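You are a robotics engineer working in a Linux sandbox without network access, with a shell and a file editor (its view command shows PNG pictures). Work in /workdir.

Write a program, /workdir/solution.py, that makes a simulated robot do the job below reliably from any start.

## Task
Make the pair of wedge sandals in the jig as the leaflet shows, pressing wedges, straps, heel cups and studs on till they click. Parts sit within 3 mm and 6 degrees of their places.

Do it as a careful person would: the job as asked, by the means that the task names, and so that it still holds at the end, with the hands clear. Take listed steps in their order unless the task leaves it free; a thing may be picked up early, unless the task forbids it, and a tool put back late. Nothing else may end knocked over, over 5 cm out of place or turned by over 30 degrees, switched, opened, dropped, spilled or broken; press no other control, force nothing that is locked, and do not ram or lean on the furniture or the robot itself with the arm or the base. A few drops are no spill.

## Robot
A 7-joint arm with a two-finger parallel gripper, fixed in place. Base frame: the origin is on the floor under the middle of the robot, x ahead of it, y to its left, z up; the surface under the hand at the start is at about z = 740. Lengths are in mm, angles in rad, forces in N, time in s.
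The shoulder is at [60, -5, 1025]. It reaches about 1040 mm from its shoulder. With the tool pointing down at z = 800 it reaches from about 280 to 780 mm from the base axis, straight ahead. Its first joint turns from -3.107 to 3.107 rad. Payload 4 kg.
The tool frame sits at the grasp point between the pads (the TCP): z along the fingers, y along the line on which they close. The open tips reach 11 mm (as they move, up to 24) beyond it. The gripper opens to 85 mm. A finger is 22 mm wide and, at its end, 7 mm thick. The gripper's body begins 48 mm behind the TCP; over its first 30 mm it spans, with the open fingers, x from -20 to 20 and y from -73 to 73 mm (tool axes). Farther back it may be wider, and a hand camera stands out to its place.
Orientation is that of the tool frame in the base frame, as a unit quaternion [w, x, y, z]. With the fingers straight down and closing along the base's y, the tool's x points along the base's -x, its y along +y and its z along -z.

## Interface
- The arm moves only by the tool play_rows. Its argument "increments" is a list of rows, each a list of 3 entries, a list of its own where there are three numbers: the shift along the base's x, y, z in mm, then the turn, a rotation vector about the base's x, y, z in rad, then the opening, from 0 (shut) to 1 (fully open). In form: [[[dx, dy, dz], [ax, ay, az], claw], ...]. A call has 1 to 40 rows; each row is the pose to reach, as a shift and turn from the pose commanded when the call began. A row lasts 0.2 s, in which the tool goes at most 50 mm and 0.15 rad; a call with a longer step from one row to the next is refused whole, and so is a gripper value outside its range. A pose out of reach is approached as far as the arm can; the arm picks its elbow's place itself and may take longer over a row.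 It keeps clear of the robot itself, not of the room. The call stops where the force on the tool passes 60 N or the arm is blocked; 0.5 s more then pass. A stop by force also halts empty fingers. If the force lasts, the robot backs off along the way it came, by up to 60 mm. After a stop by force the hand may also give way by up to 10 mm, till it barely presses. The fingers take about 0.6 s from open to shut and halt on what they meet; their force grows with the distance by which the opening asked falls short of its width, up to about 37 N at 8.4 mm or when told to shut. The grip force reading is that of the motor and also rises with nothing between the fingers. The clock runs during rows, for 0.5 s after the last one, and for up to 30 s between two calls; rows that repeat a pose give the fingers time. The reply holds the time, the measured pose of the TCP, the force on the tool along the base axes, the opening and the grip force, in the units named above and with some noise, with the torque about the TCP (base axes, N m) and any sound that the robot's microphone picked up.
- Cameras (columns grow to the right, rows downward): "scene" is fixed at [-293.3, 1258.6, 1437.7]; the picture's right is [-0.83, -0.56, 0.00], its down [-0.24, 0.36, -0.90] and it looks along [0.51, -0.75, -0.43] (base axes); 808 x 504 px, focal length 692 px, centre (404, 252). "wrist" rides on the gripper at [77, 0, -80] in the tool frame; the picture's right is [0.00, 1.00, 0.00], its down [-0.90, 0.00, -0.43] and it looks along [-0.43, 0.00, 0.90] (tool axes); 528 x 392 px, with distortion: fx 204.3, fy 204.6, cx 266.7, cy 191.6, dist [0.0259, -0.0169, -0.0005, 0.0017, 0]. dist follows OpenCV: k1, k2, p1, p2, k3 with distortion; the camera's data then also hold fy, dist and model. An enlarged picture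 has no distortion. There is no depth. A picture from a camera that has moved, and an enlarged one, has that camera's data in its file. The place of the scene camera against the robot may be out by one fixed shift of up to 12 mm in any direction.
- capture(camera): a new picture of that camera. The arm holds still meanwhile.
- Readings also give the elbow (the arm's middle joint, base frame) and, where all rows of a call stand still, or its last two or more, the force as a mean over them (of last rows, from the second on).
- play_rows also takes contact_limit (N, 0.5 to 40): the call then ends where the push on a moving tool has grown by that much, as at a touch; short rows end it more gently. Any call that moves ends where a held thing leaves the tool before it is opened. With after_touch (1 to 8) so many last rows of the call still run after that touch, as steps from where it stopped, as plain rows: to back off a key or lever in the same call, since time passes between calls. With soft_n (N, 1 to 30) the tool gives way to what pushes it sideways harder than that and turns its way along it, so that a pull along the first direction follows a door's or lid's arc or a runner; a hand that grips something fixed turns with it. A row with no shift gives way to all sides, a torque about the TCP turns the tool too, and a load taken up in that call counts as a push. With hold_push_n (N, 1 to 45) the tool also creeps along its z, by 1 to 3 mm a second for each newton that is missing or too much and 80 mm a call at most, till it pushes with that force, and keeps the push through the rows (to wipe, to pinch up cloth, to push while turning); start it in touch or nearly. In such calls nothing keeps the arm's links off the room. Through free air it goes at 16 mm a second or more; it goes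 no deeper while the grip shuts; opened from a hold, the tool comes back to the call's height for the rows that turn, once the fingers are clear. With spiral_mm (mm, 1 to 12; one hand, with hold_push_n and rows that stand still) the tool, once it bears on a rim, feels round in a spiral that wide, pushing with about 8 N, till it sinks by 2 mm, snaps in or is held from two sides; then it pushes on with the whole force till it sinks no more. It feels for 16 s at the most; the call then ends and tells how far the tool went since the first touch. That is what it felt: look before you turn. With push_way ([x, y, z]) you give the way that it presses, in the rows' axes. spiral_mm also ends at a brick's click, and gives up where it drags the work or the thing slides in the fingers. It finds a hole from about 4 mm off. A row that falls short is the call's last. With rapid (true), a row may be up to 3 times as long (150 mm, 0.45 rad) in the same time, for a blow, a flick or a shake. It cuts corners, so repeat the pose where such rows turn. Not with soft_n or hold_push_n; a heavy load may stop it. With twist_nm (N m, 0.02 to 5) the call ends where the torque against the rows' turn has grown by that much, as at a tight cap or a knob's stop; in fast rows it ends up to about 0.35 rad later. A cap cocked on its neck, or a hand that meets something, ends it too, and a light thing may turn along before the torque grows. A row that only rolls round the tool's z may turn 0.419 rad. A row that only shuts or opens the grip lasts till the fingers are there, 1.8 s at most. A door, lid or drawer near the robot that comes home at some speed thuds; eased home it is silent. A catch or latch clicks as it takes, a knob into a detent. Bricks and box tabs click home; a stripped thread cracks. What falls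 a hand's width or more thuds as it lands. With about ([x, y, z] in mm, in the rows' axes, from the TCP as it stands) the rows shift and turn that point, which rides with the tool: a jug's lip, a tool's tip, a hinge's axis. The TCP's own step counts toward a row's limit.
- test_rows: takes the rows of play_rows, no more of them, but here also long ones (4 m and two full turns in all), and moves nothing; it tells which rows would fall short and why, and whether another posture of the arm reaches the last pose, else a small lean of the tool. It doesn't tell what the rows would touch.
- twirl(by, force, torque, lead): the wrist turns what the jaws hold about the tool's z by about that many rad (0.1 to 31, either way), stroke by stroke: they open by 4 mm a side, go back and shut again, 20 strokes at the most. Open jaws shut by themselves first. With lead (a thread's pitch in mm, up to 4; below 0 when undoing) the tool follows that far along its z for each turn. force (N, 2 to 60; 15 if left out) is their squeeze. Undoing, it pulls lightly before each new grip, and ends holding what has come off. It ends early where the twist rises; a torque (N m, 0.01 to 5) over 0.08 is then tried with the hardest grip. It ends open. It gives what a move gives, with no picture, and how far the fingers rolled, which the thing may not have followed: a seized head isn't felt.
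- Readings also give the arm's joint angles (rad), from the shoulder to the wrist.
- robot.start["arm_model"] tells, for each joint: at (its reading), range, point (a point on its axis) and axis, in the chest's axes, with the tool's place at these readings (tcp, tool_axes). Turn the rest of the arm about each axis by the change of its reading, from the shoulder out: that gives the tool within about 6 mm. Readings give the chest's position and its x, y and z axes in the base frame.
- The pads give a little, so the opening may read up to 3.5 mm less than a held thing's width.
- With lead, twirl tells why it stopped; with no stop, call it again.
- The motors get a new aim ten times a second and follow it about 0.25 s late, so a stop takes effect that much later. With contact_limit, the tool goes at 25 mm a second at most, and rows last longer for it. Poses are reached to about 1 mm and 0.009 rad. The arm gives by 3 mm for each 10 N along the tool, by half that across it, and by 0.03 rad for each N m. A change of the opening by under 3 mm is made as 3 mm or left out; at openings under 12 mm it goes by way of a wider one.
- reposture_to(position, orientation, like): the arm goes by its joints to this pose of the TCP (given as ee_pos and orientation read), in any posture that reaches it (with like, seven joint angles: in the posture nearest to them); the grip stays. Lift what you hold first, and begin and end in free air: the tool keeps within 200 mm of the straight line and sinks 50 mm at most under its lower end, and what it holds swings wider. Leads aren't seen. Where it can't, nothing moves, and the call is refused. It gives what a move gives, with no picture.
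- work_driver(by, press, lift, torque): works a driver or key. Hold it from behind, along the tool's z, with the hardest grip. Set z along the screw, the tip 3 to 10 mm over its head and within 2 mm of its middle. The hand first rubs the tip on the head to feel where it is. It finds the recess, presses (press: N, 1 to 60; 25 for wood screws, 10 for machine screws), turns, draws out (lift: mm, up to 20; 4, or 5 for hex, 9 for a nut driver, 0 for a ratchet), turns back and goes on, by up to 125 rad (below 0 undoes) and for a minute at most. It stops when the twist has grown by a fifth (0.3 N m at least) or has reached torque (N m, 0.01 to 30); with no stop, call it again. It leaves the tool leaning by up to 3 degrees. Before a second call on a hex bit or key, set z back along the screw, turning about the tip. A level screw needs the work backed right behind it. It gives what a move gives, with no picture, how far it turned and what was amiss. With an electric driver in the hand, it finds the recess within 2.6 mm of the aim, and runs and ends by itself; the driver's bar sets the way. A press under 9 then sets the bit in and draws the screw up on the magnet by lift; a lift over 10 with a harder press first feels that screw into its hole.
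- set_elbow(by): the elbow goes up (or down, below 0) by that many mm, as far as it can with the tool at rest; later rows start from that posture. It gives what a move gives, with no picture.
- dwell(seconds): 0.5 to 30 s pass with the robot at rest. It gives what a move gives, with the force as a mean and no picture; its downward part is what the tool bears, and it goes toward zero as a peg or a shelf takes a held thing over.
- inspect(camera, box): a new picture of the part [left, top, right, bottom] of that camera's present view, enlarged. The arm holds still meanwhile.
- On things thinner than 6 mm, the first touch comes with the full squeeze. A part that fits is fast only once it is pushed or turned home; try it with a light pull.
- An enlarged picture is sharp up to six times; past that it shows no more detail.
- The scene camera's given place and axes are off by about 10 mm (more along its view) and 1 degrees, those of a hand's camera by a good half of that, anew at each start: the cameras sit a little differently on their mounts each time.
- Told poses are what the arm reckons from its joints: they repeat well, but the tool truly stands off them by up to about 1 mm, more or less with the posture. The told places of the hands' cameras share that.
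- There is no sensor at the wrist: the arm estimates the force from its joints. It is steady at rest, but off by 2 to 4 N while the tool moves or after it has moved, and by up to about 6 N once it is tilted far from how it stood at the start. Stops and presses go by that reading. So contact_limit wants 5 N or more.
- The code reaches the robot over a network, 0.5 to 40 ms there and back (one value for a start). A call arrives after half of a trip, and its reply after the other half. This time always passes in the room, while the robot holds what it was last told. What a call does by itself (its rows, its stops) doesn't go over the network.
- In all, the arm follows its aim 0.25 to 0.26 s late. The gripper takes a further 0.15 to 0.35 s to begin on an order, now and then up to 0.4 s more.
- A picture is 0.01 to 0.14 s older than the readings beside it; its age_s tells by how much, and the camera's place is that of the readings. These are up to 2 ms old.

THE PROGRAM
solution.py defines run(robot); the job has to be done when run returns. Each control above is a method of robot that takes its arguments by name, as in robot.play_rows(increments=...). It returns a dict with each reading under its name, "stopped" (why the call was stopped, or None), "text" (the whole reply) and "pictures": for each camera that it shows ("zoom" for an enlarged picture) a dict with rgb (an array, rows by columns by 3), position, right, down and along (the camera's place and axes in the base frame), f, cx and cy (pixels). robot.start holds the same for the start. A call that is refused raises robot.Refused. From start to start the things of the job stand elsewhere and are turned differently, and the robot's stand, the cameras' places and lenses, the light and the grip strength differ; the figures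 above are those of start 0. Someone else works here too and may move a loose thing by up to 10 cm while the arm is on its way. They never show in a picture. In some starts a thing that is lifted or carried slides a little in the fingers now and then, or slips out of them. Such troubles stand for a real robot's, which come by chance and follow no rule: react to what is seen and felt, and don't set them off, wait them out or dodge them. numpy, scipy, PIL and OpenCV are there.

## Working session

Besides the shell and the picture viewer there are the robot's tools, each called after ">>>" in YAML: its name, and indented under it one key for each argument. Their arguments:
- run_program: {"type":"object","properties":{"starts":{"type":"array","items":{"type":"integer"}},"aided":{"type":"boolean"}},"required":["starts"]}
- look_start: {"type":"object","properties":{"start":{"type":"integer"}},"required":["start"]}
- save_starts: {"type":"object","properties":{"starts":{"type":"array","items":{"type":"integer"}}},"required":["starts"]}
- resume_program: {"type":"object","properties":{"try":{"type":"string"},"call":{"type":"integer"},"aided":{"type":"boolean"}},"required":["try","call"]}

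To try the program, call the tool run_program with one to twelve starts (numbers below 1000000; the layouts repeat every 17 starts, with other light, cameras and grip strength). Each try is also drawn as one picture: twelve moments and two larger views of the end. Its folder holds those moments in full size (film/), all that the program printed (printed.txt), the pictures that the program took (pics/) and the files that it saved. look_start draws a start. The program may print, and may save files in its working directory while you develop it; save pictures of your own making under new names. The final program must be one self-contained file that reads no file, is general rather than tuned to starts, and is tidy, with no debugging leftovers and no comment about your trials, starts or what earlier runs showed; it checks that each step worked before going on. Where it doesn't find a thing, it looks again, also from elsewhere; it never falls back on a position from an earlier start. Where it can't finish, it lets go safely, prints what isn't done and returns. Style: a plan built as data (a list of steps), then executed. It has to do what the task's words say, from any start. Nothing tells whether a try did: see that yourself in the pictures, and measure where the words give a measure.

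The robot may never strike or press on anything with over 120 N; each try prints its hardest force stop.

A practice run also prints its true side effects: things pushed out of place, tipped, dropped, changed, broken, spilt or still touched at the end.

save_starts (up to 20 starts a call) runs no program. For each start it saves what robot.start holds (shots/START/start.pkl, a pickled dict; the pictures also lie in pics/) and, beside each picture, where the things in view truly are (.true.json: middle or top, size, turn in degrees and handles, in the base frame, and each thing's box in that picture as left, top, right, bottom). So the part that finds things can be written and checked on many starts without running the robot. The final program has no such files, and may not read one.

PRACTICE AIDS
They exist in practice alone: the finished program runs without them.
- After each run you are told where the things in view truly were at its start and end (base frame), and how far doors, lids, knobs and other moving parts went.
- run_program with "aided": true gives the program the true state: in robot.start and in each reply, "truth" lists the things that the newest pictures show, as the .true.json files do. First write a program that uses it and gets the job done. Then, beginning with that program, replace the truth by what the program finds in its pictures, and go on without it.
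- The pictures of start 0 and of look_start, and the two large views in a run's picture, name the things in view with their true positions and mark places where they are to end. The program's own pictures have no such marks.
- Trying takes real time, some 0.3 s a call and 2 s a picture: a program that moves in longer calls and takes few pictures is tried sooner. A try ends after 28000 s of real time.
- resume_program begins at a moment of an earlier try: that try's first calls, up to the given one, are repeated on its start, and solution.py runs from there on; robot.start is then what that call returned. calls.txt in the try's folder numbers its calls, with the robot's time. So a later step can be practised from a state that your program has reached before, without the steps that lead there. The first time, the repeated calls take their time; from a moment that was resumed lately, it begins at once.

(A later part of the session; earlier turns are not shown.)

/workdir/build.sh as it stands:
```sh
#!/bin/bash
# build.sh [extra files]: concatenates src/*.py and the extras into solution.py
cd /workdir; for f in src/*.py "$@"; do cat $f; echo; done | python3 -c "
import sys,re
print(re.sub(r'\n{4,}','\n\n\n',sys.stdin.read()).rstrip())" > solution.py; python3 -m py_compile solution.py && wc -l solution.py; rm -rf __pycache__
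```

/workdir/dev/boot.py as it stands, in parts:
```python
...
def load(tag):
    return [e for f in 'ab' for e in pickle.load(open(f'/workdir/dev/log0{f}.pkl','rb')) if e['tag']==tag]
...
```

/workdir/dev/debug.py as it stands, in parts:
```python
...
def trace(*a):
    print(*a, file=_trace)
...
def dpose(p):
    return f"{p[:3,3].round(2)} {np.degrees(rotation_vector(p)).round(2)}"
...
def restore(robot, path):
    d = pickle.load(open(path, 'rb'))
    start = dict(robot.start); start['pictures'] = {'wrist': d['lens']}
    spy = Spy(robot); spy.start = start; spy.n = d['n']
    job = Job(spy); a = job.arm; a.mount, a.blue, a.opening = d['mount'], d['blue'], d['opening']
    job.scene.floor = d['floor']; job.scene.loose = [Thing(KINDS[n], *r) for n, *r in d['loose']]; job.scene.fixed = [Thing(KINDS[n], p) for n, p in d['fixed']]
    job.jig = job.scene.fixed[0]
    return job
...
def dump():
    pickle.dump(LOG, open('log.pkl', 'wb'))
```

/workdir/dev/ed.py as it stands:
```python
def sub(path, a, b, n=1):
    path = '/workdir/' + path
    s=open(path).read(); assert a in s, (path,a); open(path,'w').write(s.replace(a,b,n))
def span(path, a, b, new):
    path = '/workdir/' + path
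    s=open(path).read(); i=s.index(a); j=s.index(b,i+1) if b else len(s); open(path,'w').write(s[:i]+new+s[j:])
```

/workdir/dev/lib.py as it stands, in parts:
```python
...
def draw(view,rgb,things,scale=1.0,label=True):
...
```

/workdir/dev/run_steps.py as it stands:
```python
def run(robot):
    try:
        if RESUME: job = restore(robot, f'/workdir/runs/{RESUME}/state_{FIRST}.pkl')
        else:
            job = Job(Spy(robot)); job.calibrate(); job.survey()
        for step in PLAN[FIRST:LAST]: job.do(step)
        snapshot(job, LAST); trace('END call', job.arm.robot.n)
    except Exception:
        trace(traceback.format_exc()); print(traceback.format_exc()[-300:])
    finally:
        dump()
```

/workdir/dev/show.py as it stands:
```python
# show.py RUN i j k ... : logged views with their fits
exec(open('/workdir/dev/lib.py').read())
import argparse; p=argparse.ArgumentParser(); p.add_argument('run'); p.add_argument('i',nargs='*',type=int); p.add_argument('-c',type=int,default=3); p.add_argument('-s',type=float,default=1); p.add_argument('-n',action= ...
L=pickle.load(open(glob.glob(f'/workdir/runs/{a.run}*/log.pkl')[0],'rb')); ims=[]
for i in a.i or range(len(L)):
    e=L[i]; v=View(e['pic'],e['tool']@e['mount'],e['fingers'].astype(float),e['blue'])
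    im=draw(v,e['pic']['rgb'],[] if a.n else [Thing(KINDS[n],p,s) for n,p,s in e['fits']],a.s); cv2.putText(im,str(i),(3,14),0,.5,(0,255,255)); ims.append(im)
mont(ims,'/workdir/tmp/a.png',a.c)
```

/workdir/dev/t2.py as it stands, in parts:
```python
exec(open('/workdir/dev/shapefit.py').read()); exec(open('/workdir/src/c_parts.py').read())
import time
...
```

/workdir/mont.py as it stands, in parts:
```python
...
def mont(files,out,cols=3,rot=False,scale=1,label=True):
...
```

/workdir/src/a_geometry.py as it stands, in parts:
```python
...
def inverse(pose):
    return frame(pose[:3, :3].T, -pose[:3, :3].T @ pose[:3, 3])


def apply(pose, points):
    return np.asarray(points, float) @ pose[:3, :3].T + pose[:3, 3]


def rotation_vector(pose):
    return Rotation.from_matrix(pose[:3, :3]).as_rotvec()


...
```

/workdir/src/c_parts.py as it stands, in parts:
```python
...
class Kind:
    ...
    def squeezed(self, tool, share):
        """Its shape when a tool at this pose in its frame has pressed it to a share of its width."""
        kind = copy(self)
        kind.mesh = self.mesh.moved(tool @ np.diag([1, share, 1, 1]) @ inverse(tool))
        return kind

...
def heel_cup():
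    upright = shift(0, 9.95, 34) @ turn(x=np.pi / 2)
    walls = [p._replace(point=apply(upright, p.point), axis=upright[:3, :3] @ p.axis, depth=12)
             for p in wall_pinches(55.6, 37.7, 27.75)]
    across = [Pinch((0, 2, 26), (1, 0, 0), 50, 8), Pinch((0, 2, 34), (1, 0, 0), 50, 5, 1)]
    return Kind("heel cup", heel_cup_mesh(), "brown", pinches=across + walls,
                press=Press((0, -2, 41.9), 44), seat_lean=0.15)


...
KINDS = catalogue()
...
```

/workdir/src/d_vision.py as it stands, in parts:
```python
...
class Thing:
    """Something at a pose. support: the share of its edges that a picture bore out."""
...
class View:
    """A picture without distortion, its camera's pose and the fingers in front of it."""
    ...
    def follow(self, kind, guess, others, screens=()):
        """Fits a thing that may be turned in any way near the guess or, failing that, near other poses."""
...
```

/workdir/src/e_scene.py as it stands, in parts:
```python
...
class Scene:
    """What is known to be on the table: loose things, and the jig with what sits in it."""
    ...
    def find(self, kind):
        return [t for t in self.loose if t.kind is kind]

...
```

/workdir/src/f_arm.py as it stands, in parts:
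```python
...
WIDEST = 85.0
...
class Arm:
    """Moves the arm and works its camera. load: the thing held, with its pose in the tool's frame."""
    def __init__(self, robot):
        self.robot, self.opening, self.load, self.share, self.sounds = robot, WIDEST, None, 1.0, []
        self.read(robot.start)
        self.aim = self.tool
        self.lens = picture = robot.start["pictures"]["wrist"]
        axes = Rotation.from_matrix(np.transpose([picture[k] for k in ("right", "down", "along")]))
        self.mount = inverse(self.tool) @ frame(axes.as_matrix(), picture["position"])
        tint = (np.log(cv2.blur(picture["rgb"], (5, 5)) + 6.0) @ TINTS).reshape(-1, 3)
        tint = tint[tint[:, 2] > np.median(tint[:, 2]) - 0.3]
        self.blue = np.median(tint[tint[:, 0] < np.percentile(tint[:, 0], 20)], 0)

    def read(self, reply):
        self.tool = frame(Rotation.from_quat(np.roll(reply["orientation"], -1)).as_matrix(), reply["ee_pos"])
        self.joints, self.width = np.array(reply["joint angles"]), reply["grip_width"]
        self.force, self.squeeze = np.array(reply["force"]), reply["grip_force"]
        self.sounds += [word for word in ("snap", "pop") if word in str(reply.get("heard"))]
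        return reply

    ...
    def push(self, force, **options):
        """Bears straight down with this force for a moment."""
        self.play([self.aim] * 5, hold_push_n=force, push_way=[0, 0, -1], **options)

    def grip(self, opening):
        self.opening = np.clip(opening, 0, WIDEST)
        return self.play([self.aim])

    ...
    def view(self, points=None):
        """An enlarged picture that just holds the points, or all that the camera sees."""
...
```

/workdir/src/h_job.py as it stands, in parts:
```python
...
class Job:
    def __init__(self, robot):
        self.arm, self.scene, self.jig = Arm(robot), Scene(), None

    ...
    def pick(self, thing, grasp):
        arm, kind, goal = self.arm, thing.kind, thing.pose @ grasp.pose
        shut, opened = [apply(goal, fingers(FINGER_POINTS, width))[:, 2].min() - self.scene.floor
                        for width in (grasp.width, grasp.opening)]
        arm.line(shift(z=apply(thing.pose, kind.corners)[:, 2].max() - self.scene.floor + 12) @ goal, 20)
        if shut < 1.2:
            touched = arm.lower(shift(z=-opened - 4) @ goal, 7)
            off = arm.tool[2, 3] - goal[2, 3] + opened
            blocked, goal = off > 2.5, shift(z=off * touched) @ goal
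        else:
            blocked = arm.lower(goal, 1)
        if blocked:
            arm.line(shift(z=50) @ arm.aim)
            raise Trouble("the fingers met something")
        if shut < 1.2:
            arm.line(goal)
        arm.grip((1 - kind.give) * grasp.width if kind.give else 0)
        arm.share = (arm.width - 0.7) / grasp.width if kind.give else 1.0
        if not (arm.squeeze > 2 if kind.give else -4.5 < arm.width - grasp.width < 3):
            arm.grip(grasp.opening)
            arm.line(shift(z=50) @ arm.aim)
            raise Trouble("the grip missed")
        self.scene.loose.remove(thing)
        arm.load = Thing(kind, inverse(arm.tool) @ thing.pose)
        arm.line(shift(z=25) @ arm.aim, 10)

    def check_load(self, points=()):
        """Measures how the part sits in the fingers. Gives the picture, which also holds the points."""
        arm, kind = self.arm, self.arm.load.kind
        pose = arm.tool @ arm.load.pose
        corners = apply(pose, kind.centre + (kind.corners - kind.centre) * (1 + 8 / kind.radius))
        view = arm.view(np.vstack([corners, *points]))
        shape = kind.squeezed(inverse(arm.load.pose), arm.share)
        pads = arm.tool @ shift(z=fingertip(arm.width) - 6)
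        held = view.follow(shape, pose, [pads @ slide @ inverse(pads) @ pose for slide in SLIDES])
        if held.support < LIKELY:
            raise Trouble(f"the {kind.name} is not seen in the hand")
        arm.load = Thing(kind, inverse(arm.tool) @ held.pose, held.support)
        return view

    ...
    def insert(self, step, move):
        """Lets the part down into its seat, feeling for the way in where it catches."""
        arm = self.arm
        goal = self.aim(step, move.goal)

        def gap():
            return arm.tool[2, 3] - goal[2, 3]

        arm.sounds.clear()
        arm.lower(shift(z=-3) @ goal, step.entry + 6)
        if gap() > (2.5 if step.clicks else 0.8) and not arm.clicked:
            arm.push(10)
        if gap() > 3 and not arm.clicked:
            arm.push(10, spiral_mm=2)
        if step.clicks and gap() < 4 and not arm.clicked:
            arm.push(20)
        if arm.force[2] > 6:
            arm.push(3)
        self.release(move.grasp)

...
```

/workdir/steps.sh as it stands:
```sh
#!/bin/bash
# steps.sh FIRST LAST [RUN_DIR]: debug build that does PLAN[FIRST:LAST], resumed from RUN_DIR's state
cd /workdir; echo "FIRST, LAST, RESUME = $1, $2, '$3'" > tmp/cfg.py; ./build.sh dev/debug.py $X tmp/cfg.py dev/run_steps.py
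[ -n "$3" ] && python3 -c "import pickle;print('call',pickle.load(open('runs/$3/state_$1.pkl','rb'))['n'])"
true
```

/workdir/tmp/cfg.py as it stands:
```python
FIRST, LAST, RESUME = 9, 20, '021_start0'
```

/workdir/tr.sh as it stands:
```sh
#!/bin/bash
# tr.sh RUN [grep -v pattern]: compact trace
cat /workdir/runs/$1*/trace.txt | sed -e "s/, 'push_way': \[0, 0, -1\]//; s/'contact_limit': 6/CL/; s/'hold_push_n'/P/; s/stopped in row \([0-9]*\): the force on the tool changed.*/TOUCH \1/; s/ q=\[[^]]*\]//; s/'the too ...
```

```bash
cd /workdir; ./tr.sh 022 'play\[[0-9]*\] d=[^{]*$\|load sup\|^ #.*CL.*w=[0-9.]*/0 $' ; ./tr.sh 022 | tail -16 | head -8; python3 - <<'E'
import pickle; print(len(pickle.load(open('/workdir/runs/022_start0/log.pkl','rb'))))
E
python3 dev/show.py 022 -c 7 -s 0.55
```

```text
STEP 9 right narrow strap call=308 t=0 cpu=1
 + narrow strap c=[855.9 223.7 773. ] yaw=-5.9 tilt=12.8 sup=0.65 seen=0.85
 PICK narrow strap c=[832.8 304.1 748.5] yaw=48.2 tilt=90.0 sup=0.87 seen=0.94 w=8.0 lean=26 goal=[825.17 278.66 767.29]
 REST [383.2 425.38 748.78] [87.75 23.51 23.51] price=15.7 goal=[383.21 379.96 767.95]
 #319 589.3s play[8] d=[ 0.1 -0. -15.9] {CL} p=[383.0, 380.2, 766.7] F=[-1.1, -0.9, -1.1] w=7.6/37 TOUCH 8
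 PICK narrow strap c=[397.3 401.2 748.5] yaw=30.1 tilt=90.0 sup=0.87 seen=1.00 w=59.7 lean=52 goal=[398.75 398.58 760.66]
 #326 606.0s play[12] d=[ 0. 0.1 -36. ] {CL} p=[398.8, 399.2, 758.8] F=[1.0, -1.2, -1.3] w=69.6/0 TOUCH 12
 REST [397.87 399.96 739.75] [0. 0. 0.] price=7.1 goal=[397.72 413.37 771.38]
 #334 619.0s play[8] d=[ 0. -0.1 -16. ] {CL} p=[397.7, 413.8, 771.6] F=[-0.6, -0.7, -0.2] w=60.0/37 TOUCH 8
 PICK narrow strap c=[398.2 401.2 769. ] yaw=-0.1 tilt=0.0 sup=0.87 seen=1.00 w=59.7 lean=0 goal=[398.19 401.23 777.49]
 base [-0.05 0.36 -0.58] [-0.01 0.02 -0.04]
 AIMED goal=[471.22 -12.27 812.23] off [-0.22 0.27 18.67] [0.12 0.02 0.21]
 #348 643.3s play[18] d=[ 0. -0.1 -21.4] {CL} p=[471.6, -12.1, 813.9] F=[-0.1, -0.5, -0.3] w=59.6/37 TOUCH 16
 #349 644.8s play[5] d=[0. 0. 0.] {P: 20} p=[471.7, -12.2, 813.6] F=[-5.0, -0.4, 18.9] w=59.6/37 
 #350 646.4s play[5] d=[0. 0. 0.] {P: 3} p=[471.7, -12.2, 813.8] F=[-1.2, -0.5, 3.7] w=59.6/37 
 base [-0.39 0.6 -0.52] [-0. 0.02 -0.07]
 SEEN [ 0.08 -0.17 1.19] [-0.14 -0.08 0.3 ] mis=1.3 sup=0.81
 #355 653.7s play[14] d=[ 0.1 0. -42.8] {CL} p=[470.7, -12.7, 859.0] F=[-1.0, 0.6, 0.3] w=0.0/30 TOUCH 11
 #356 655.2s play[5] d=[0. 0. 0.] {P: 24} p=[471.1, -12.4, 857.4] F=[-7.4, 0.3, 22.8] w=0.0/27 {'heard': 'snap'}
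 #357 656.8s play[5] d=[0. 0. 0.] {P: 3} p=[470.8, -12.3, 857.8] F=[-2.2, 0.3, 3.6] w=0.0/27 
 base [-0.29 0.38 -0.48] [ 0.01 0. -0.04]
 SEEN [-0.16 0.13 0.3 ] [0.26 0.36 0.09] mis=0.5 sup=0.83
STEP 10 left instep strap call=359 t=659 cpu=17
 PICK instep strap c=[ 715.6 -131. 748.8] yaw=-86.1 tilt=89.9 sup=0.89 seen=1.00 w=53.2 lean=26 goal=[ 710.42 -131.41 763.51]
 #364 681.6s play[13] d=[ 0. -0. -37.8] {CL} p=[710.4, -131.1, 760.9] F=[0.4, -1.5, -1.6] w=63.6/0 TOUCH 13
 REST [ 398.17 -440.04 739.75] [ 0. 0. -60.] price=9.0 goal=[ 410.72 -432.94 784.89]
 #371 694.1s play[8] d=[ 0. 0.1 -16. ] {CL} p=[410.6, -433.0, 784.2] F=[2.3, -0.9, -0.2] w=53.2/37 TOUCH 8
 PICK instep strap c=[ 399.5 -439. 778.6] yaw=-59.9 tilt=0.1 sup=0.95 seen=1.00 w=53.2 lean=0 goal=[ 399.53 -439.01 793.02]
 base [-0.36 0.2 -0.54] [ 0.02 -0.02 -0.21]
 AIMED goal=[423.17 112.79 827.93] off [ 0.33 -0.09 28.07] [-0.16 0.06 0.04]
 #386 725.1s play[21] d=[ -0.1 0. -24.9] {CL} p=[423.2, 112.9, 830.7] F=[-0.1, -1.5, -1.9] w=53.2/36 
 #387 726.7s play[5] d=[-0. -0. -5.9] {CL} p=[423.4, 112.9, 829.6] F=[-0.5, -1.3, -0.8] w=53.2/37 TOUCH 5
 #388 728.2s play[5] d=[0. 0. 0.] {P: 20} p=[423.1, 112.7, 828.5] F=[-4.6, -3.4, 19.5] w=53.2/37 {'heard': 'snap'}
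 #389 729.7s play[5] d=[0. 0. 0.] {P: 3} p=[423.1, 112.7, 828.5] F=[-1.0, -2.3, 3.6] w=53.2/37 
 base [-0.71 0.41 -0.59] [-0.04 0.02 -0.19]
 SEEN [0.15 0.28 0.29] [ 0.01 -0.18 0.02] mis=0.5 sup=0.87
STEP 11 right instep strap call=392 t=733 cpu=33
 PICK instep strap c=[642.8 205.6 752.6] yaw=46.8 tilt=94.9 sup=0.83 seen=1.00 w=53.2 lean=26 goal=[646.39 201.65 767.45]
 REST [397.88 379.96 739.75] [ 0. 0. 60.] price=10.4 goal=[383.93 388.11 783.9 ]
 #403 760.4s play[8] d=[ -0.1 0. -15.9] {CL} p=[383.5, 388.0, 783.6] F=[-0.8, -1.6, -1.5] w=53.2/36 TOUCH 8
 PICK instep strap c=[395.5 380.9 778.5] yaw=60.0 tilt=0.0 sup=0.94 seen=1.00 w=53.2 lean=0 goal=[395.54 380.85 792.95]
 base [-0.32 0.36 -0.48] [-0.04 0.04 -0. ]
 AIMED goal=[423.99 -11.97 827.51] off [ 0.31 -0.23 27.69] [ 0.19 -0.13 -0.06]
 #417 787.0s play[21] d=[ -0.1 0. -24.9] {CL} p=[423.7, -11.8, 830.5] F=[0.5, -1.8, -3.1] w=53.2/37 
 #418 788.4s play[5] d=[ 0. -0. -5.9] {CL} p=[423.9, -11.8, 829.1] F=[-0.4, -1.4, -1.7] w=53.2/37 TOUCH 4
 #419 789.9s play[5] d=[0. 0. 0.] {P: 20} p=[423.6, -12.2, 827.7] F=[-5.0, -0.9, 19.3] w=53.2/37 {'heard': 'snap'}
 #420 791.5s play[5] d=[0. 0. 0.] {P: 3} p=[423.6, -12.2, 827.7] F=[-1.1, -0.6, 2.8] w=53.2/37 
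 base [-0.17 0.21 -0.57] [-0.04 -0.01 -0.04]
 SEEN [0.11 0.31 0.23] [ 0.03 -0.11 0.02] mis=0.4 sup=0.86
STEP 12 left heel cup call=423 t=795 cpu=45
 PICK heel cup c=[611.7 140.9 760.5] yaw=-37.7 tilt=0.1 sup=0.82 seen=1.00 w=55.6 lean=0 goal=[618.31 149.5 777.37]
Traceback (most recent call last):
<run_path>.Trouble: the grip missed

STEP 12 left heel cup call=423 t=795 cpu=45
 #424 799.2s play[8] d=[194.2 162.3 -61.4] p=[618.4, 150.2, 835.5] F=[0.4, -0.3, -1.4] w=66.0/0 
 PICK heel cup c=[611.7 140.9 760.5] yaw=-37.7 tilt=0.1 sup=0.82 seen=1.00 w=55.6 lean=0 goal=[618.31 149.5 777.37]
 #426 801.5s play[2] d=[ 0.2 -0.6 -5.7] p=[618.2, 149.9, 829.6] F=[-0.1, 1.2, -1.9] w=66.0/0 
 #427 804.5s play[12] d=[ 0. -0.1 -53.4] {CL} p=[618.6, 149.8, 776.4] F=[-0.5, -0.4, -1.1] w=66.0/0 
 #428 806.3s play[1] d=[0. 0. 0.] p=[618.6, 149.9, 777.3] F=[-0.8, -0.6, -0.4] w=50.0/36 
 #429 807.5s play[1] d=[0. 0. 0.] p=[618.4, 149.7, 775.8] F=[-0.7, -0.7, -2.0] w=66.0/0 
 #430 808.6s play[3] d=[ 0. 0. 50.] p=[618.3, 149.9, 827.2] F=[-0.8, -0.9, -1.9] w=66.0/0 
22
```

View /workdir/tmp/a.png

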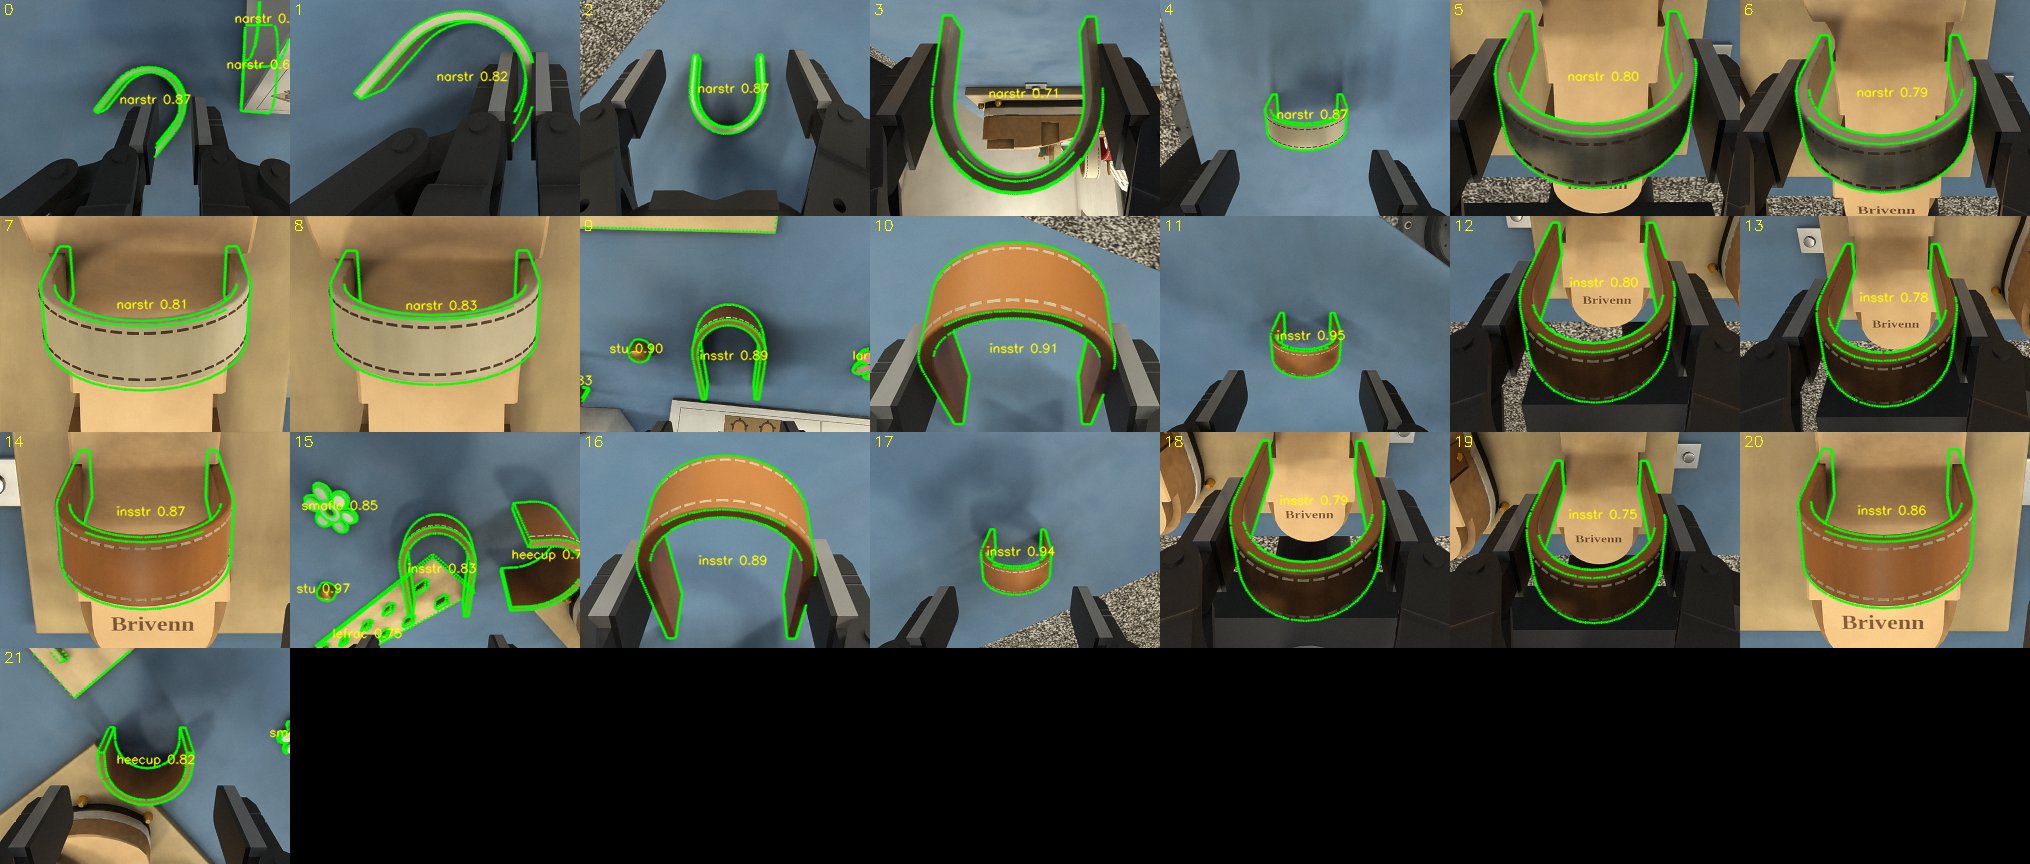

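```bash
cd /workdir; cat > dev/x1.py <<'E'
def run(robot):
    job = restore(robot, '/workdir/runs/022_start0/state_12.pkl'); a = job.arm; a.opening = 66
    try:
        t = min(job.scene.find(KINDS['heel cup']), key=lambda t: np.linalg.norm(t.centre - a.tool[:3, 3]))
        box = lambda: apply(t.pose, t.kind.centre + (t.kind.corners - t.kind.centre) * 1.3)
        def look():
            v = a.view(box()); k = t.kind.squeezed(inverse(t.pose) @ a.tool, min(1, (a.width) / 55.6))
            for kk in (t.kind, k):
                f = v.follow(kk, t.pose, []); trace(f'{f.support:.2f}', dpose(inverse(t.pose) @ f.pose))
            v.entry['fits'].append((t.kind.name, t.pose, 0))
        look()
        for w in (57, 54, 51, 48, 45):
            a.grip(w); look()
    finally: dump()
E
./build.sh dev/debug.py dev/x1.py
```

```text
1667 solution.py
```

>>> resume_program:
  try: "022_start0"
  call: 427

```text
start 0: the program ran to its end; ended at 811 s after 11 calls; force stops 0; side effects: sandal cup l is still touched; picture: runs/023_start0/film.png
truly, at the start (base frame, mm): left outsole middle [442.0, 235.0, 752.0], turned -87.0 degrees; left midsole middle [435.0, 347.0, 744.0], turned -90.0 degrees; large flower middle [543.0, 509.0, 743.0], turned 34.0 degrees; small flower middle [720.0, 226.0, 743.0], turned -126.0 degrees; right outsole middle [436.0, -130.0, 752.0], turned 104.0 degrees; right midsole middle [450.0, -259.0, 744.0], turned -90.0 degrees; large flower middle [713.0, -3.0, 743.0], turned -88.0 degrees; small flower middle [708.0, 84.0, 743.0], turned 117.0 degrees; left cork wedge middle [404.0, 539.0, 758.0], turned -3.0 degrees; left toe strap middle [735.0, 395.0, 751.0], turned 86.0 degrees; narrow strap middle [833.0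, 304.0, 749.0], turned 48.0 degrees; instep strap middle [643.0, 205.0, 754.0], turned 47.0 degrees; heel cup middle [612.0, 141.0, 761.0], turned -38.0 degrees; flower stud middle [691.0, 305.0, 746.0], turned -173.0 degrees; right cork wedge middle [457.0, -438.0, 758.0], turned -151.0 degrees; right toe strap middle [629.0, -414.0, 755.0], turned 78.0 degrees
truly, at the end (base frame, mm): left outsole middle [459.0, 108.0, 762.0], turned -90.0 degrees; left midsole middle [459.0, 108.0, 762.0], turned -90.0 degrees; large flower middle [543.0, 509.0, 743.0], turned 34.0 degrees; small flower middle [720.0, 226.0, 743.0], turned -126.0 degrees; right outsole middle [459.0, -8.0, 762.0], turned -90.0 degrees; right midsole middle [459.0, -8.0, 762.0], turned -90.0 degrees; large flower middle [713.0, -3.0, 743.0], turned -88.0 degrees; small flower middle [708.0, 84.0, 743.0], turned 117.0 degrees; left cork wedge middle [459.0, 108.0, 785.0], turned -90.0 degrees; left toe strap middle [522.0, 107.0, 808.0], turned -90.0 degrees; narrow strap middle [472.0, -12.0, 805.0], turned -90.0 degrees; instep strap middle [425.0, -12.0, 815.0], turned 90.0 degrees; heel cup middle [612.0, 141.0, 761.0], turned -38.0 degrees; flower stud middle [691.0, 305.0, 746.0], turned -173.0 degrees; right cork wedge middle [459.0, -8.0, 785.0], turned -90.0 degrees; right toe strap middle [522.0, -7.0, 808.0], turned -90.0 degrees
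```

```bash
cd /workdir; ./tr.sh 023; python3 dev/show.py 023 -c 3 -s 1.2
```

```text
0.81 [ 0.37 -0.66 -0.76] [ 0.26 0.13 -0.08]
0.81 [ 0.37 -0.66 -0.76] [ 0.26 0.13 -0.08]
 #425 805.8s play[1] d=[0. 0. 0.] p=[618.1, 149.8, 776.3] F=[-1.1, -0.7, -1.6] w=57.2/0 
0.79 [ 0.34 -0.73 -0.8 ] [ 0.29 0.11 -0.01]
0.79 [ 0.34 -0.73 -0.8 ] [ 0.29 0.11 -0.01]
 #427 807.3s play[1] d=[0. 0. 0.] p=[618.1, 149.8, 776.4] F=[-1.0, -0.6, -1.3] w=54.8/3 
0.63 [ 0.11 -1.26 -1.26] [ 0.89 -0.33 1.34]
0.71 [ 0.27 -0.64 -0.71] [ 0.44 -0.39 0.38]
 #429 808.4s play[1] d=[0. 0. 0.] p=[618.2, 149.8, 776.7] F=[-0.9, -0.6, -1.0] w=53.2/8 
0.47 [-0.79 -0.22 -0.18] [ 0.1 -0.3 0.3]
0.68 [ 0.33 -0.67 -0.77] [ 0.4 -0.33 0.46]
 #431 809.7s play[1] d=[0. 0. 0.] p=[618.1, 149.8, 777.0] F=[-1.1, -0.7, -0.8] w=52.0/13 
0.39 [-0.84 0.49 0.34] [-0.23 -0.01 -0.81]
0.69 [ 0.25 -0.67 -0.64] [ 0.37 -0.27 0.35]
 #433 811.3s play[1] d=[0. 0. 0.] p=[618.5, 149.6, 777.4] F=[-0.9, -0.5, 1.0] w=50.8/21 
0.48 [-1.21 -1.65 -0.96] [0.19 0.92 0.07]
0.71 [ 0.67 -0.39 -0.23] [ 0.34 -0.19 0.27]
```

View /workdir/tmp/a.png

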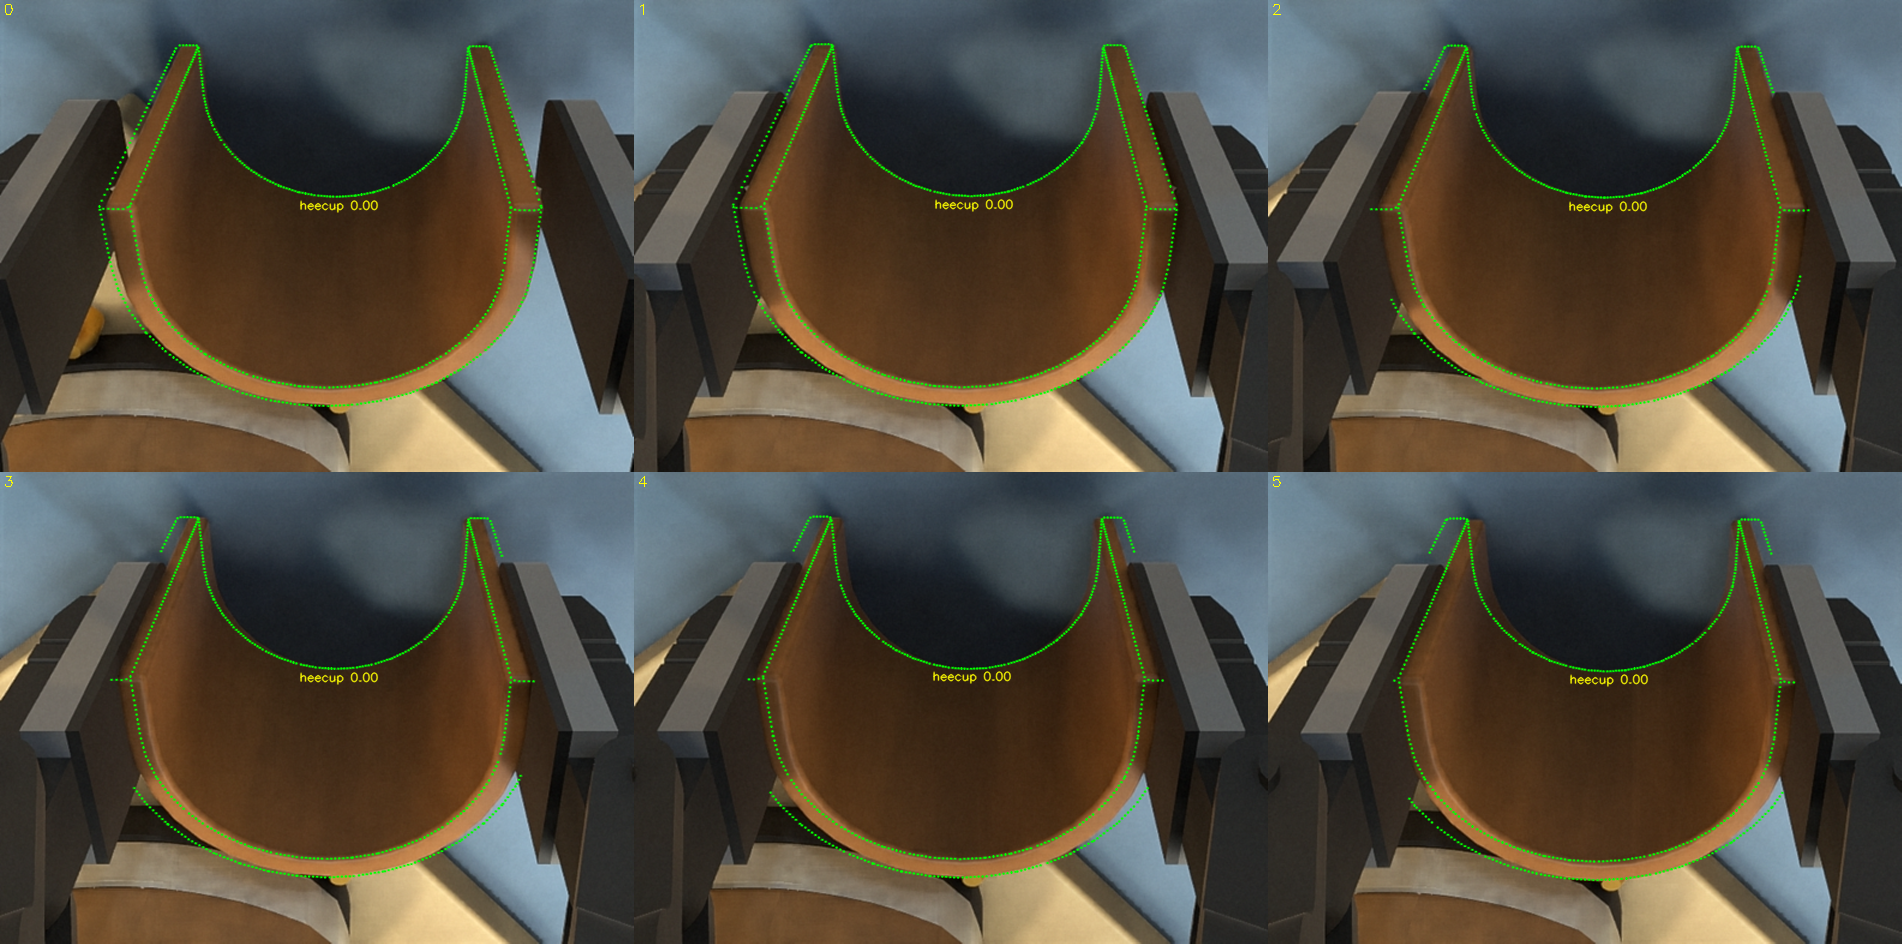

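```bash
cd /workdir; python3 - <<'E'
exec(open('dev/ed.py').read())
sub('src/c_parts.py','44), seat_lean=0.15)','44), seat_lean=0.15, give=0.09)')
p='src/h_job.py'
sub(p,'''        arm.grip((1 - kind.give) * grasp.width if kind.give else 0)
        arm.share = (arm.width - 0.7) / grasp.width if kind.give else 1.0
        if not (arm.squeeze > 2 if kind.give else''','''        soft = kind.give and grasp.width > 20
        arm.grip((1 - kind.give) * grasp.width if soft else 0)
        arm.share = (arm.width - 0.5) / grasp.width if soft else 1.0
        if not (arm.squeeze > 2 if soft else''')
E
./steps.sh 12 20 022_start0
```

```text
1667 solution.py
call 423
```

>>> resume_program:
  try: "022_start0"
  call: 423

```text
start 0: the program ran to its end; ended at 811 s after 8 calls; force stops 0; side effects: sandal cup l is still touched; picture: runs/024_start0/film.png
truly, at the start (base frame, mm): left outsole middle [442.0, 235.0, 752.0], turned -87.0 degrees; left midsole middle [435.0, 347.0, 744.0], turned -90.0 degrees; large flower middle [543.0, 509.0, 743.0], turned 34.0 degrees; small flower middle [720.0, 226.0, 743.0], turned -126.0 degrees; right outsole middle [436.0, -130.0, 752.0], turned 104.0 degrees; right midsole middle [450.0, -259.0, 744.0], turned -90.0 degrees; large flower middle [713.0, -3.0, 743.0], turned -88.0 degrees; small flower middle [708.0, 84.0, 743.0], turned 117.0 degrees; left cork wedge middle [404.0, 539.0, 758.0], turned -3.0 degrees; left toe strap middle [735.0, 395.0, 751.0], turned 86.0 degrees; narrow strap middle [833.0, 304.0, 749.0], turned 48.0 degrees; instep strap middle [643.0, 205.0, 754.0], turned 47.0 degrees; heel cup middle [612.0, 141.0, 761.0], turned -38.0 degrees; flower stud middle [691.0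, 305.0, 746.0], turned -173.0 degrees; right cork wedge middle [457.0, -438.0, 758.0], turned -151.0 degrees; right toe strap middle [629.0, -414.0, 755.0], turned 78.0 degrees
truly, at the end (base frame, mm): left outsole middle [459.0, 108.0, 762.0], turned -90.0 degrees; left midsole middle [459.0, 108.0, 762.0], turned -90.0 degrees; large flower middle [543.0, 509.0, 743.0], turned 34.0 degrees; small flower middle [720.0, 226.0, 743.0], turned -126.0 degrees; right outsole middle [459.0, -8.0, 762.0], turned -90.0 degrees; right midsole middle [459.0, -8.0, 762.0], turned -90.0 degrees; large flower middle [713.0, -3.0, 743.0], turned -88.0 degrees; small flower middle [708.0, 84.0, 743.0], turned 117.0 degrees; left cork wedge middle [459.0, 108.0, 785.0], turned -90.0 degrees; left toe strap middle [522.0, 107.0, 808.0], turned -90.0 degrees; narrow strap middle [472.0, -12.0, 805.0], turned -90.0 degrees; instep strap middle [425.0, -12.0, 815.0], turned 90.0 degrees; heel cup middle [362.0, 110.0, 842.0], turned -90.0 degrees; flower stud middle [691.0, 305.0, 746.0], turned -173.0 degrees; right cork wedge middle [459.0, -8.0, 785.0], turned -90.0 degrees; right toe strap middle [522.0, -7.0, 808.0], turned -90.0 degrees
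ile "solution.py", line 1453, in carry
    checked = self.check_load()
  File "solution.py", line 1609, in g
    r = f(self, *a, **k)
  File "solution.py", line 1439, in check_load
    raise Trouble(f"the {kind.name} is not seen in the hand")
<run_path>.Trouble: the heel cup is not seen in the hand
```

```bash
cd /workdir; ./tr.sh 024 'play\[[0-9]*\] d=[^{]*$\|^ #.*CL.*w=[0-9.]*/0 $'; python3 dev/show.py 024 -c 8 -s 0.5
```

```text
STEP 12 left heel cup call=423 t=0 cpu=1
 PICK heel cup c=[611.8 140.9 760.5] yaw=-37.8 tilt=0.1 sup=0.81 seen=1.00 w=55.6 lean=0 goal=[618.45 149.54 777.39]
Traceback (most recent call last):
<run_path>.Trouble: the heel cup is not seen in the hand
```

View /workdir/tmp/a.png

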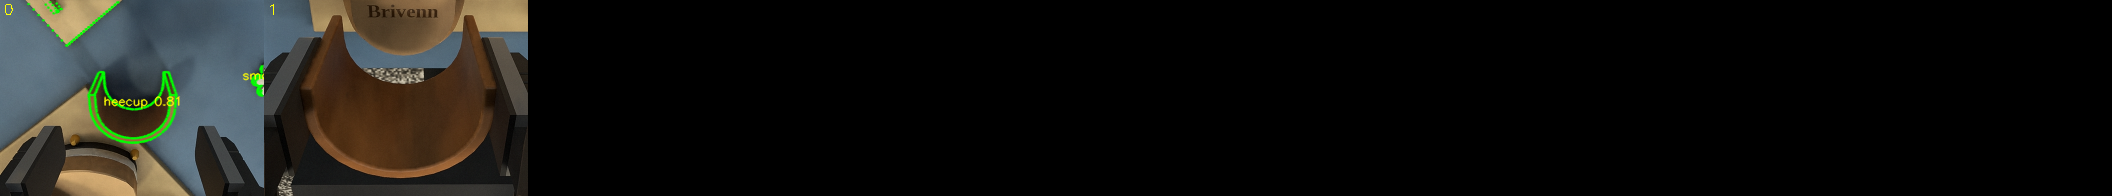

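```bash
cd /workdir; ./tr.sh 024 | sed -n 4,9p; cat > dev/t11.py <<'E'
exec(open('/workdir/dev/lib.py').read())
L=pickle.load(open('runs/024_start0/log.pkl','rb'))
e=L[1]; v=View(e['pic'],e['tool']@e['mount'],e['fingers'].astype(float),e['blue'])
k=KINDS['heel cup']; p0=min([p for n,p,s in L[0]['fits'] if n==k.name],key=lambda p:abs(p[1,3]-140))
tool0=L[0]['tool'].copy(); tool0[:3,3]=[618.5,149.6,777]
load=inverse(tool0)@p0; g=e['tool']@load; ts=[]
for sh in (0.92,0.93,0.94,0.95,0.96,0.97,0.98,1):
    t=v.follow(k.squeezed(inverse(load),sh),g,[]); print(sh,sh*55.6,e['width'],round(t.support,2),(inverse(g)@t.pose)[:3,3],np.degrees(rotation_vector(inverse(g)@t.pose))); ts.append(t)
mont([draw(v,e['pic']['rgb'],[t],1.3) for t in ts[2:7:2]],'tmp/a.png',4)
E
python3 dev/t11.py
```

```text
 #426 801.4s play[2] d=[ 0.3 -0.7 -6.1] p=[618.1, 150.1, 830.5] F=[-0.7, 0.7, -2.1] w=66.0/0 
 #427 804.4s play[12] d=[ 0.1 -0.1 -53.6] {CL} p=[618.4, 149.3, 777.0] F=[0.1, -0.8, -1.9] w=66.0/0 
 #428 805.5s play[1] d=[0. 0. 0.] p=[618.2, 149.3, 777.7] F=[0.1, -0.6, -1.0] w=53.2/7 
 #429 806.9s play[4] d=[ 0. 0. 25.] p=[618.6, 150.0, 802.6] F=[0.5, -0.2, -1.9] w=53.2/6 
 #430 810.7s play[13] d=[-245.6 -39.7 56.3] p=[372.3, 109.9, 858.4] F=[1.5, -1.4, -1.2] w=55.6/17 
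Traceback (most recent call last):
0.92 51.152 55.6 0.42 [-0.06  4.46  3.99] [-1.82  1.63  4.18]
0.93 51.708000000000006 55.6 0.43 [-0.    3.93  3.49] [-1.58  1.34  3.64]
0.94 52.263999999999996 55.6 0.46 [0.02 3.35 2.88] [-1.31  1.12  3.07]
0.95 52.82 55.6 0.51 [0.09 2.76 2.3 ] [-1.04  0.79  2.53]
0.96 53.376 55.6 0.55 [0.14 2.19 1.74] [-0.73  0.55  1.91]
0.97 53.932 55.6 0.61 [0.21 1.61 1.17] [-0.33  0.26  1.17]
0.98 54.488 55.6 0.7 [0.24 1.   0.59] [0.11 0.08 0.13]
1 55.6 55.6 0.77 [ 0.2  -0.27 -0.75] [0.16 0.02 0.1 ]
```

View /workdir/tmp/a.png

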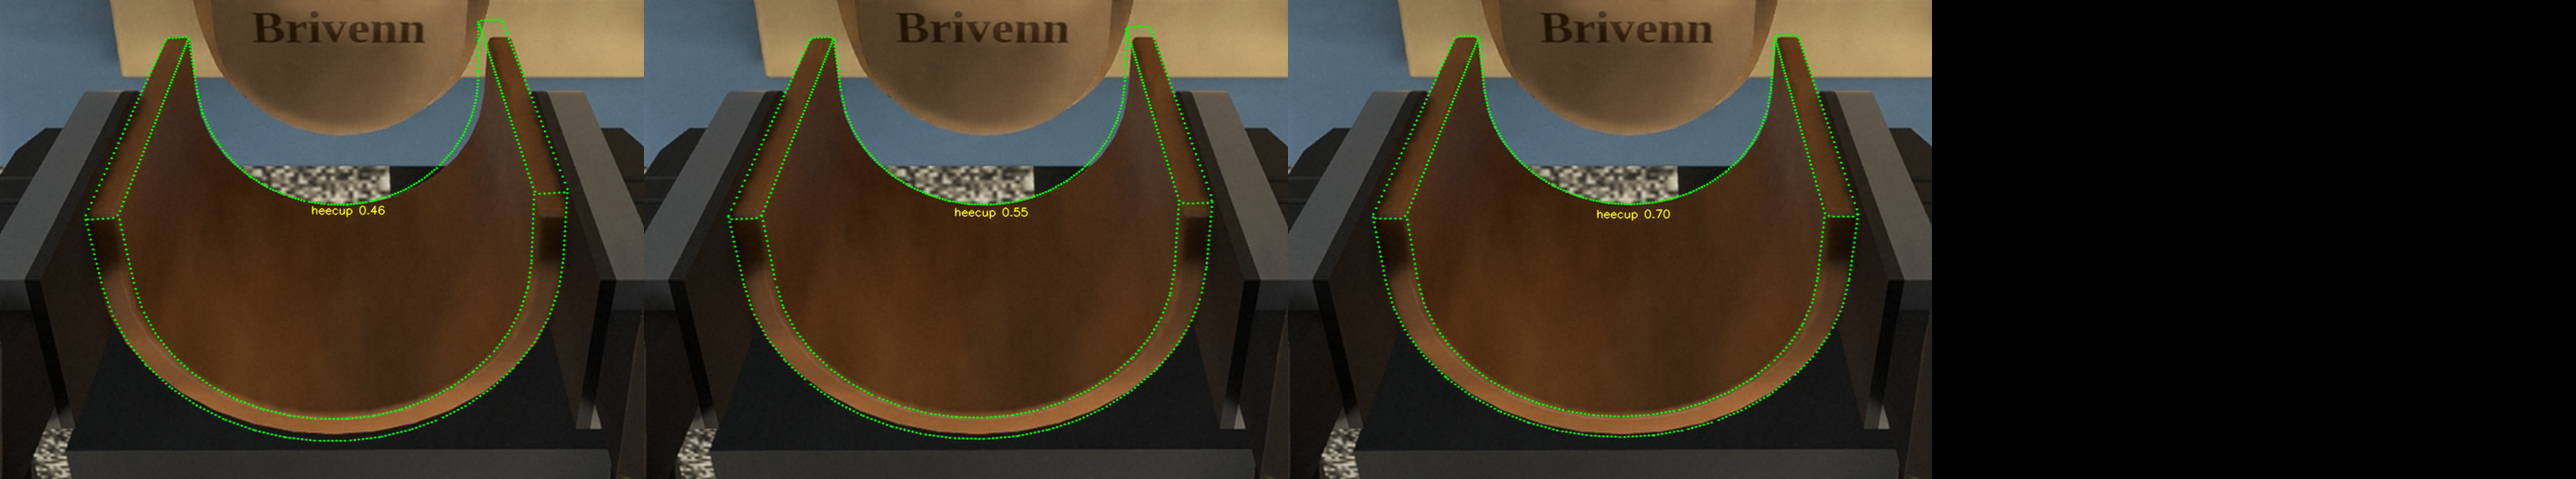

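```bash
cd /workdir; python3 - <<'E'
exec(open('dev/ed.py').read())
p='src/h_job.py'
sub(p,'''        arm.share = (arm.width - 0.5) / grasp.width if soft else 1.0
''','')
sub(p,'''        arm.load = Thing(kind, inverse(arm.tool) @ thing.pose)
''','''        arm.load, self.grasp = Thing(kind, inverse(arm.tool) @ thing.pose), grasp
''')
sub(p,'''        shape = kind.squeezed(inverse(arm.load.pose), arm.share)
''','''        squashed = kind.give and 20 < arm.width < self.grasp.width - 1
        shape = kind.squeezed(inverse(arm.load.pose), (arm.width - 0.6) / self.grasp.width if squashed else 1)
''')
sub(p,'self.arm, self.scene, self.jig = Arm(robot), Scene(), None','self.arm, self.scene, self.jig, self.grasp = Arm(robot), Scene(), None, None')
sub(p,'arm.push(20)','arm.push(np.clip(0.55 * arm.squeeze, 8, 20))')
sub('src/f_arm.py','self.robot, self.opening, self.load, self.share, self.sounds = robot, WIDEST, None, 1.0, []','self.robot, self.opening, self.load, self.sounds = robot, WIDEST, None, []')
sub('src/f_arm.py','hold_push_n=force,','hold_push_n=float(force),')
E
./steps.sh 12 20 022_start0
```

```text
1667 solution.py
call 423
```

>>> resume_program:
  try: "022_start0"
  call: 423

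```text
start 0: the program ran to its end; ended at 841 s after 27 calls; force stops 0; side effects: none; picture: runs/025_start0/film.png
truly, at the start (base frame, mm): left outsole middle [442.0, 235.0, 752.0], turned -87.0 degrees; left midsole middle [435.0, 347.0, 744.0], turned -90.0 degrees; large flower middle [543.0, 509.0, 743.0], turned 34.0 degrees; small flower middle [720.0, 226.0, 743.0], turned -126.0 degrees; right outsole middle [436.0, -130.0, 752.0], turned 104.0 degrees; right midsole middle [450.0, -259.0, 744.0], turned -90.0 degrees; large flower middle [713.0, -3.0, 743.0], turned -88.0 degrees; small flower middle [708.0, 84.0, 743.0], turned 117.0 degrees; left cork wedge middle [404.0, 539.0, 758.0], turned -3.0 degrees; left toe strap middle [735.0, 395.0, 751.0], turned 86.0 degrees; narrow strap middle [833.0, 304.0, 749.0], turned 48.0 degrees; instep strap middle [643.0, 205.0, 754.0], turned 47.0 degrees; heel cup middle [612.0, 141.0, 761.0], turned -38.0 degrees; flower stud middle [691.0, 305.0, 746.0], turned -173.0 degrees; right cork wedge middle [457.0, -438.0, 758.0], turned -151.0 degrees; right toe strap middle [629.0, -414.0, 755.0], turned 78.0 degrees
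truly, at the end (base frame, mm): left outsole middle [459.0, 108.0, 762.0], turned -90.0 degrees; left midsole middle [459.0, 108.0, 762.0], turned -90.0 degrees; large flower middle [543.0, 509.0, 743.0], turned 34.0 degrees; small flower middle [720.0, 226.0, 743.0], turned -126.0 degrees; right outsole middle [459.0, -8.0, 762.0], turned -90.0 degrees; right midsole middle [459.0, -8.0, 762.0], turned -90.0 degrees; large flower middle [713.0, -3.0, 743.0], turned -88.0 degrees; small flower middle [708.0, 84.0, 743.0], turned 117.0 degrees; left cork wedge middle [459.0, 108.0, 785.0], turned -90.0 degrees; left toe strap middle [522.0, 107.0, 808.0], turned -90.0 degrees; narrow strap middle [472.0, -12.0, 805.0], turned -90.0 degrees; instep strap middle [425.0, -12.0, 815.0], turned 90.0 degrees; heel cup middle [363.0, 111.0, 814.0], turned -90.0 degrees; flower stud middle [691.0, 305.0, 746.0], turned -173.0 degrees; right cork wedge middle [459.0, -8.0, 785.0], turned -90.0 degrees; right toe strap middle [522.0, -7.0, 808.0], turned -90.0 degrees
9, in g
    r = f(self, *a, **k)
  File "solution.py", line 1557, in do
    thing, grasp = self.approach(route)
                   ~~~~~~~~~~~~~^^^^^^^
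  File "solution.py", line 1388, in approach
    raise Missing(f"no {route.kind.name} is to be seen")
<run_path>.Missing: no heel cup is to be seen
```

```bash
cd /workdir; ./tr.sh 025 'play\[[0-9]*\] d=[^{]*$\|^ #.*CL.*w=[0-9.]*/0 $'; python3 dev/show.py 025 -c 8 -s 0.5
```

```text
STEP 12 left heel cup call=423 t=0 cpu=1
 PICK heel cup c=[611.3 140.6 759.8] yaw=-38.0 tilt=0.5 sup=0.84 seen=1.00 w=55.6 lean=0 goal=[618.03 149.12 776.75]
 load sup=0.79 moved [-0.31 0.27 -0.56] [-0.1 -0.2 -0.3]
 load sup=0.72 moved [ 0.04 -0.01 -0.05] [-0. -0.1 0.1]
 base [-0.82 0.2 -0.5 ] [ 0.02 0. -0.16]
 AIMED goal=[373.6 110.81 829.92] off [ 0.4 -0.41 12.68] [ 0.04 -0.06 -0.08]
 #435 816.7s play[14] d=[ -0.1 0.1 -15.9] {CL} p=[373.5, 110.5, 831.4] F=[0.1, -0.3, -2.1] w=56.0/17 TOUCH 14
 #436 818.3s play[5] d=[0. 0. 0.] {P: 9.405000000000001} p=[373.9, 110.7, 831.2] F=[-1.8, -0.8, 8.0] w=56.0/17 
 #437 819.8s play[5] d=[0. 0. 0.] {P: 3.0} p=[373.9, 110.7, 831.3] F=[-0.8, -0.5, 3.1] w=56.0/17 
 base [-0.63 0.31 -0.46] [ 0. 0. -0.14]
 SEEN [-0.21 0.17 1.5 ] [-0.34 0.13 -0.15] mis=1.7 sup=0.80
 #442 827.9s play[15] d=[ 0.1 -0.1 -43.1] {CL} p=[369.1, 110.0, 858.3] F=[-0.1, 0.5, -0.6] w=44.0/0 TOUCH 14
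 #443 829.4s play[5] d=[0. 0. 0.] {P: 24.0} p=[369.4, 110.6, 857.5] F=[-5.7, -1.2, 25.8] w=46.0/6 
 #444 831.0s play[5] d=[0. 0. 0.] {P: 28.0} p=[369.5, 110.6, 857.4] F=[-6.0, -1.6, 28.2] w=46.4/8 
 #445 832.5s play[5] d=[0. 0. 0.] {P: 32.0} p=[368.7, 110.5, 856.4] F=[-8.2, 0.3, 33.4] w=46.8/8 {'heard': 'snap'}
 #446 834.2s play[5] d=[0. 0. 0.] {P: 3.0} p=[368.9, 109.7, 857.3] F=[0.6, 0.3, -1.4] w=44.0/0 stopped in row 5: the held thing left the tool; the commande 
 base [-0.66 0.24 -0.76] [ 0.01 0. -0.17]
 SEEN [ 0.16 -0.12 0.75] [-0.75 -0.23 -0.01] mis=1.2 sup=0.80
STEP 13 right heel cup call=448 t=836 cpu=5
 - heel cup c=[ 743. -283.8 760.7] yaw=-14.1 tilt=0.0 sup=0.83 seen=1.00
Traceback (most recent call last):
<run_path>.Missing: no heel cup is to be seen
```

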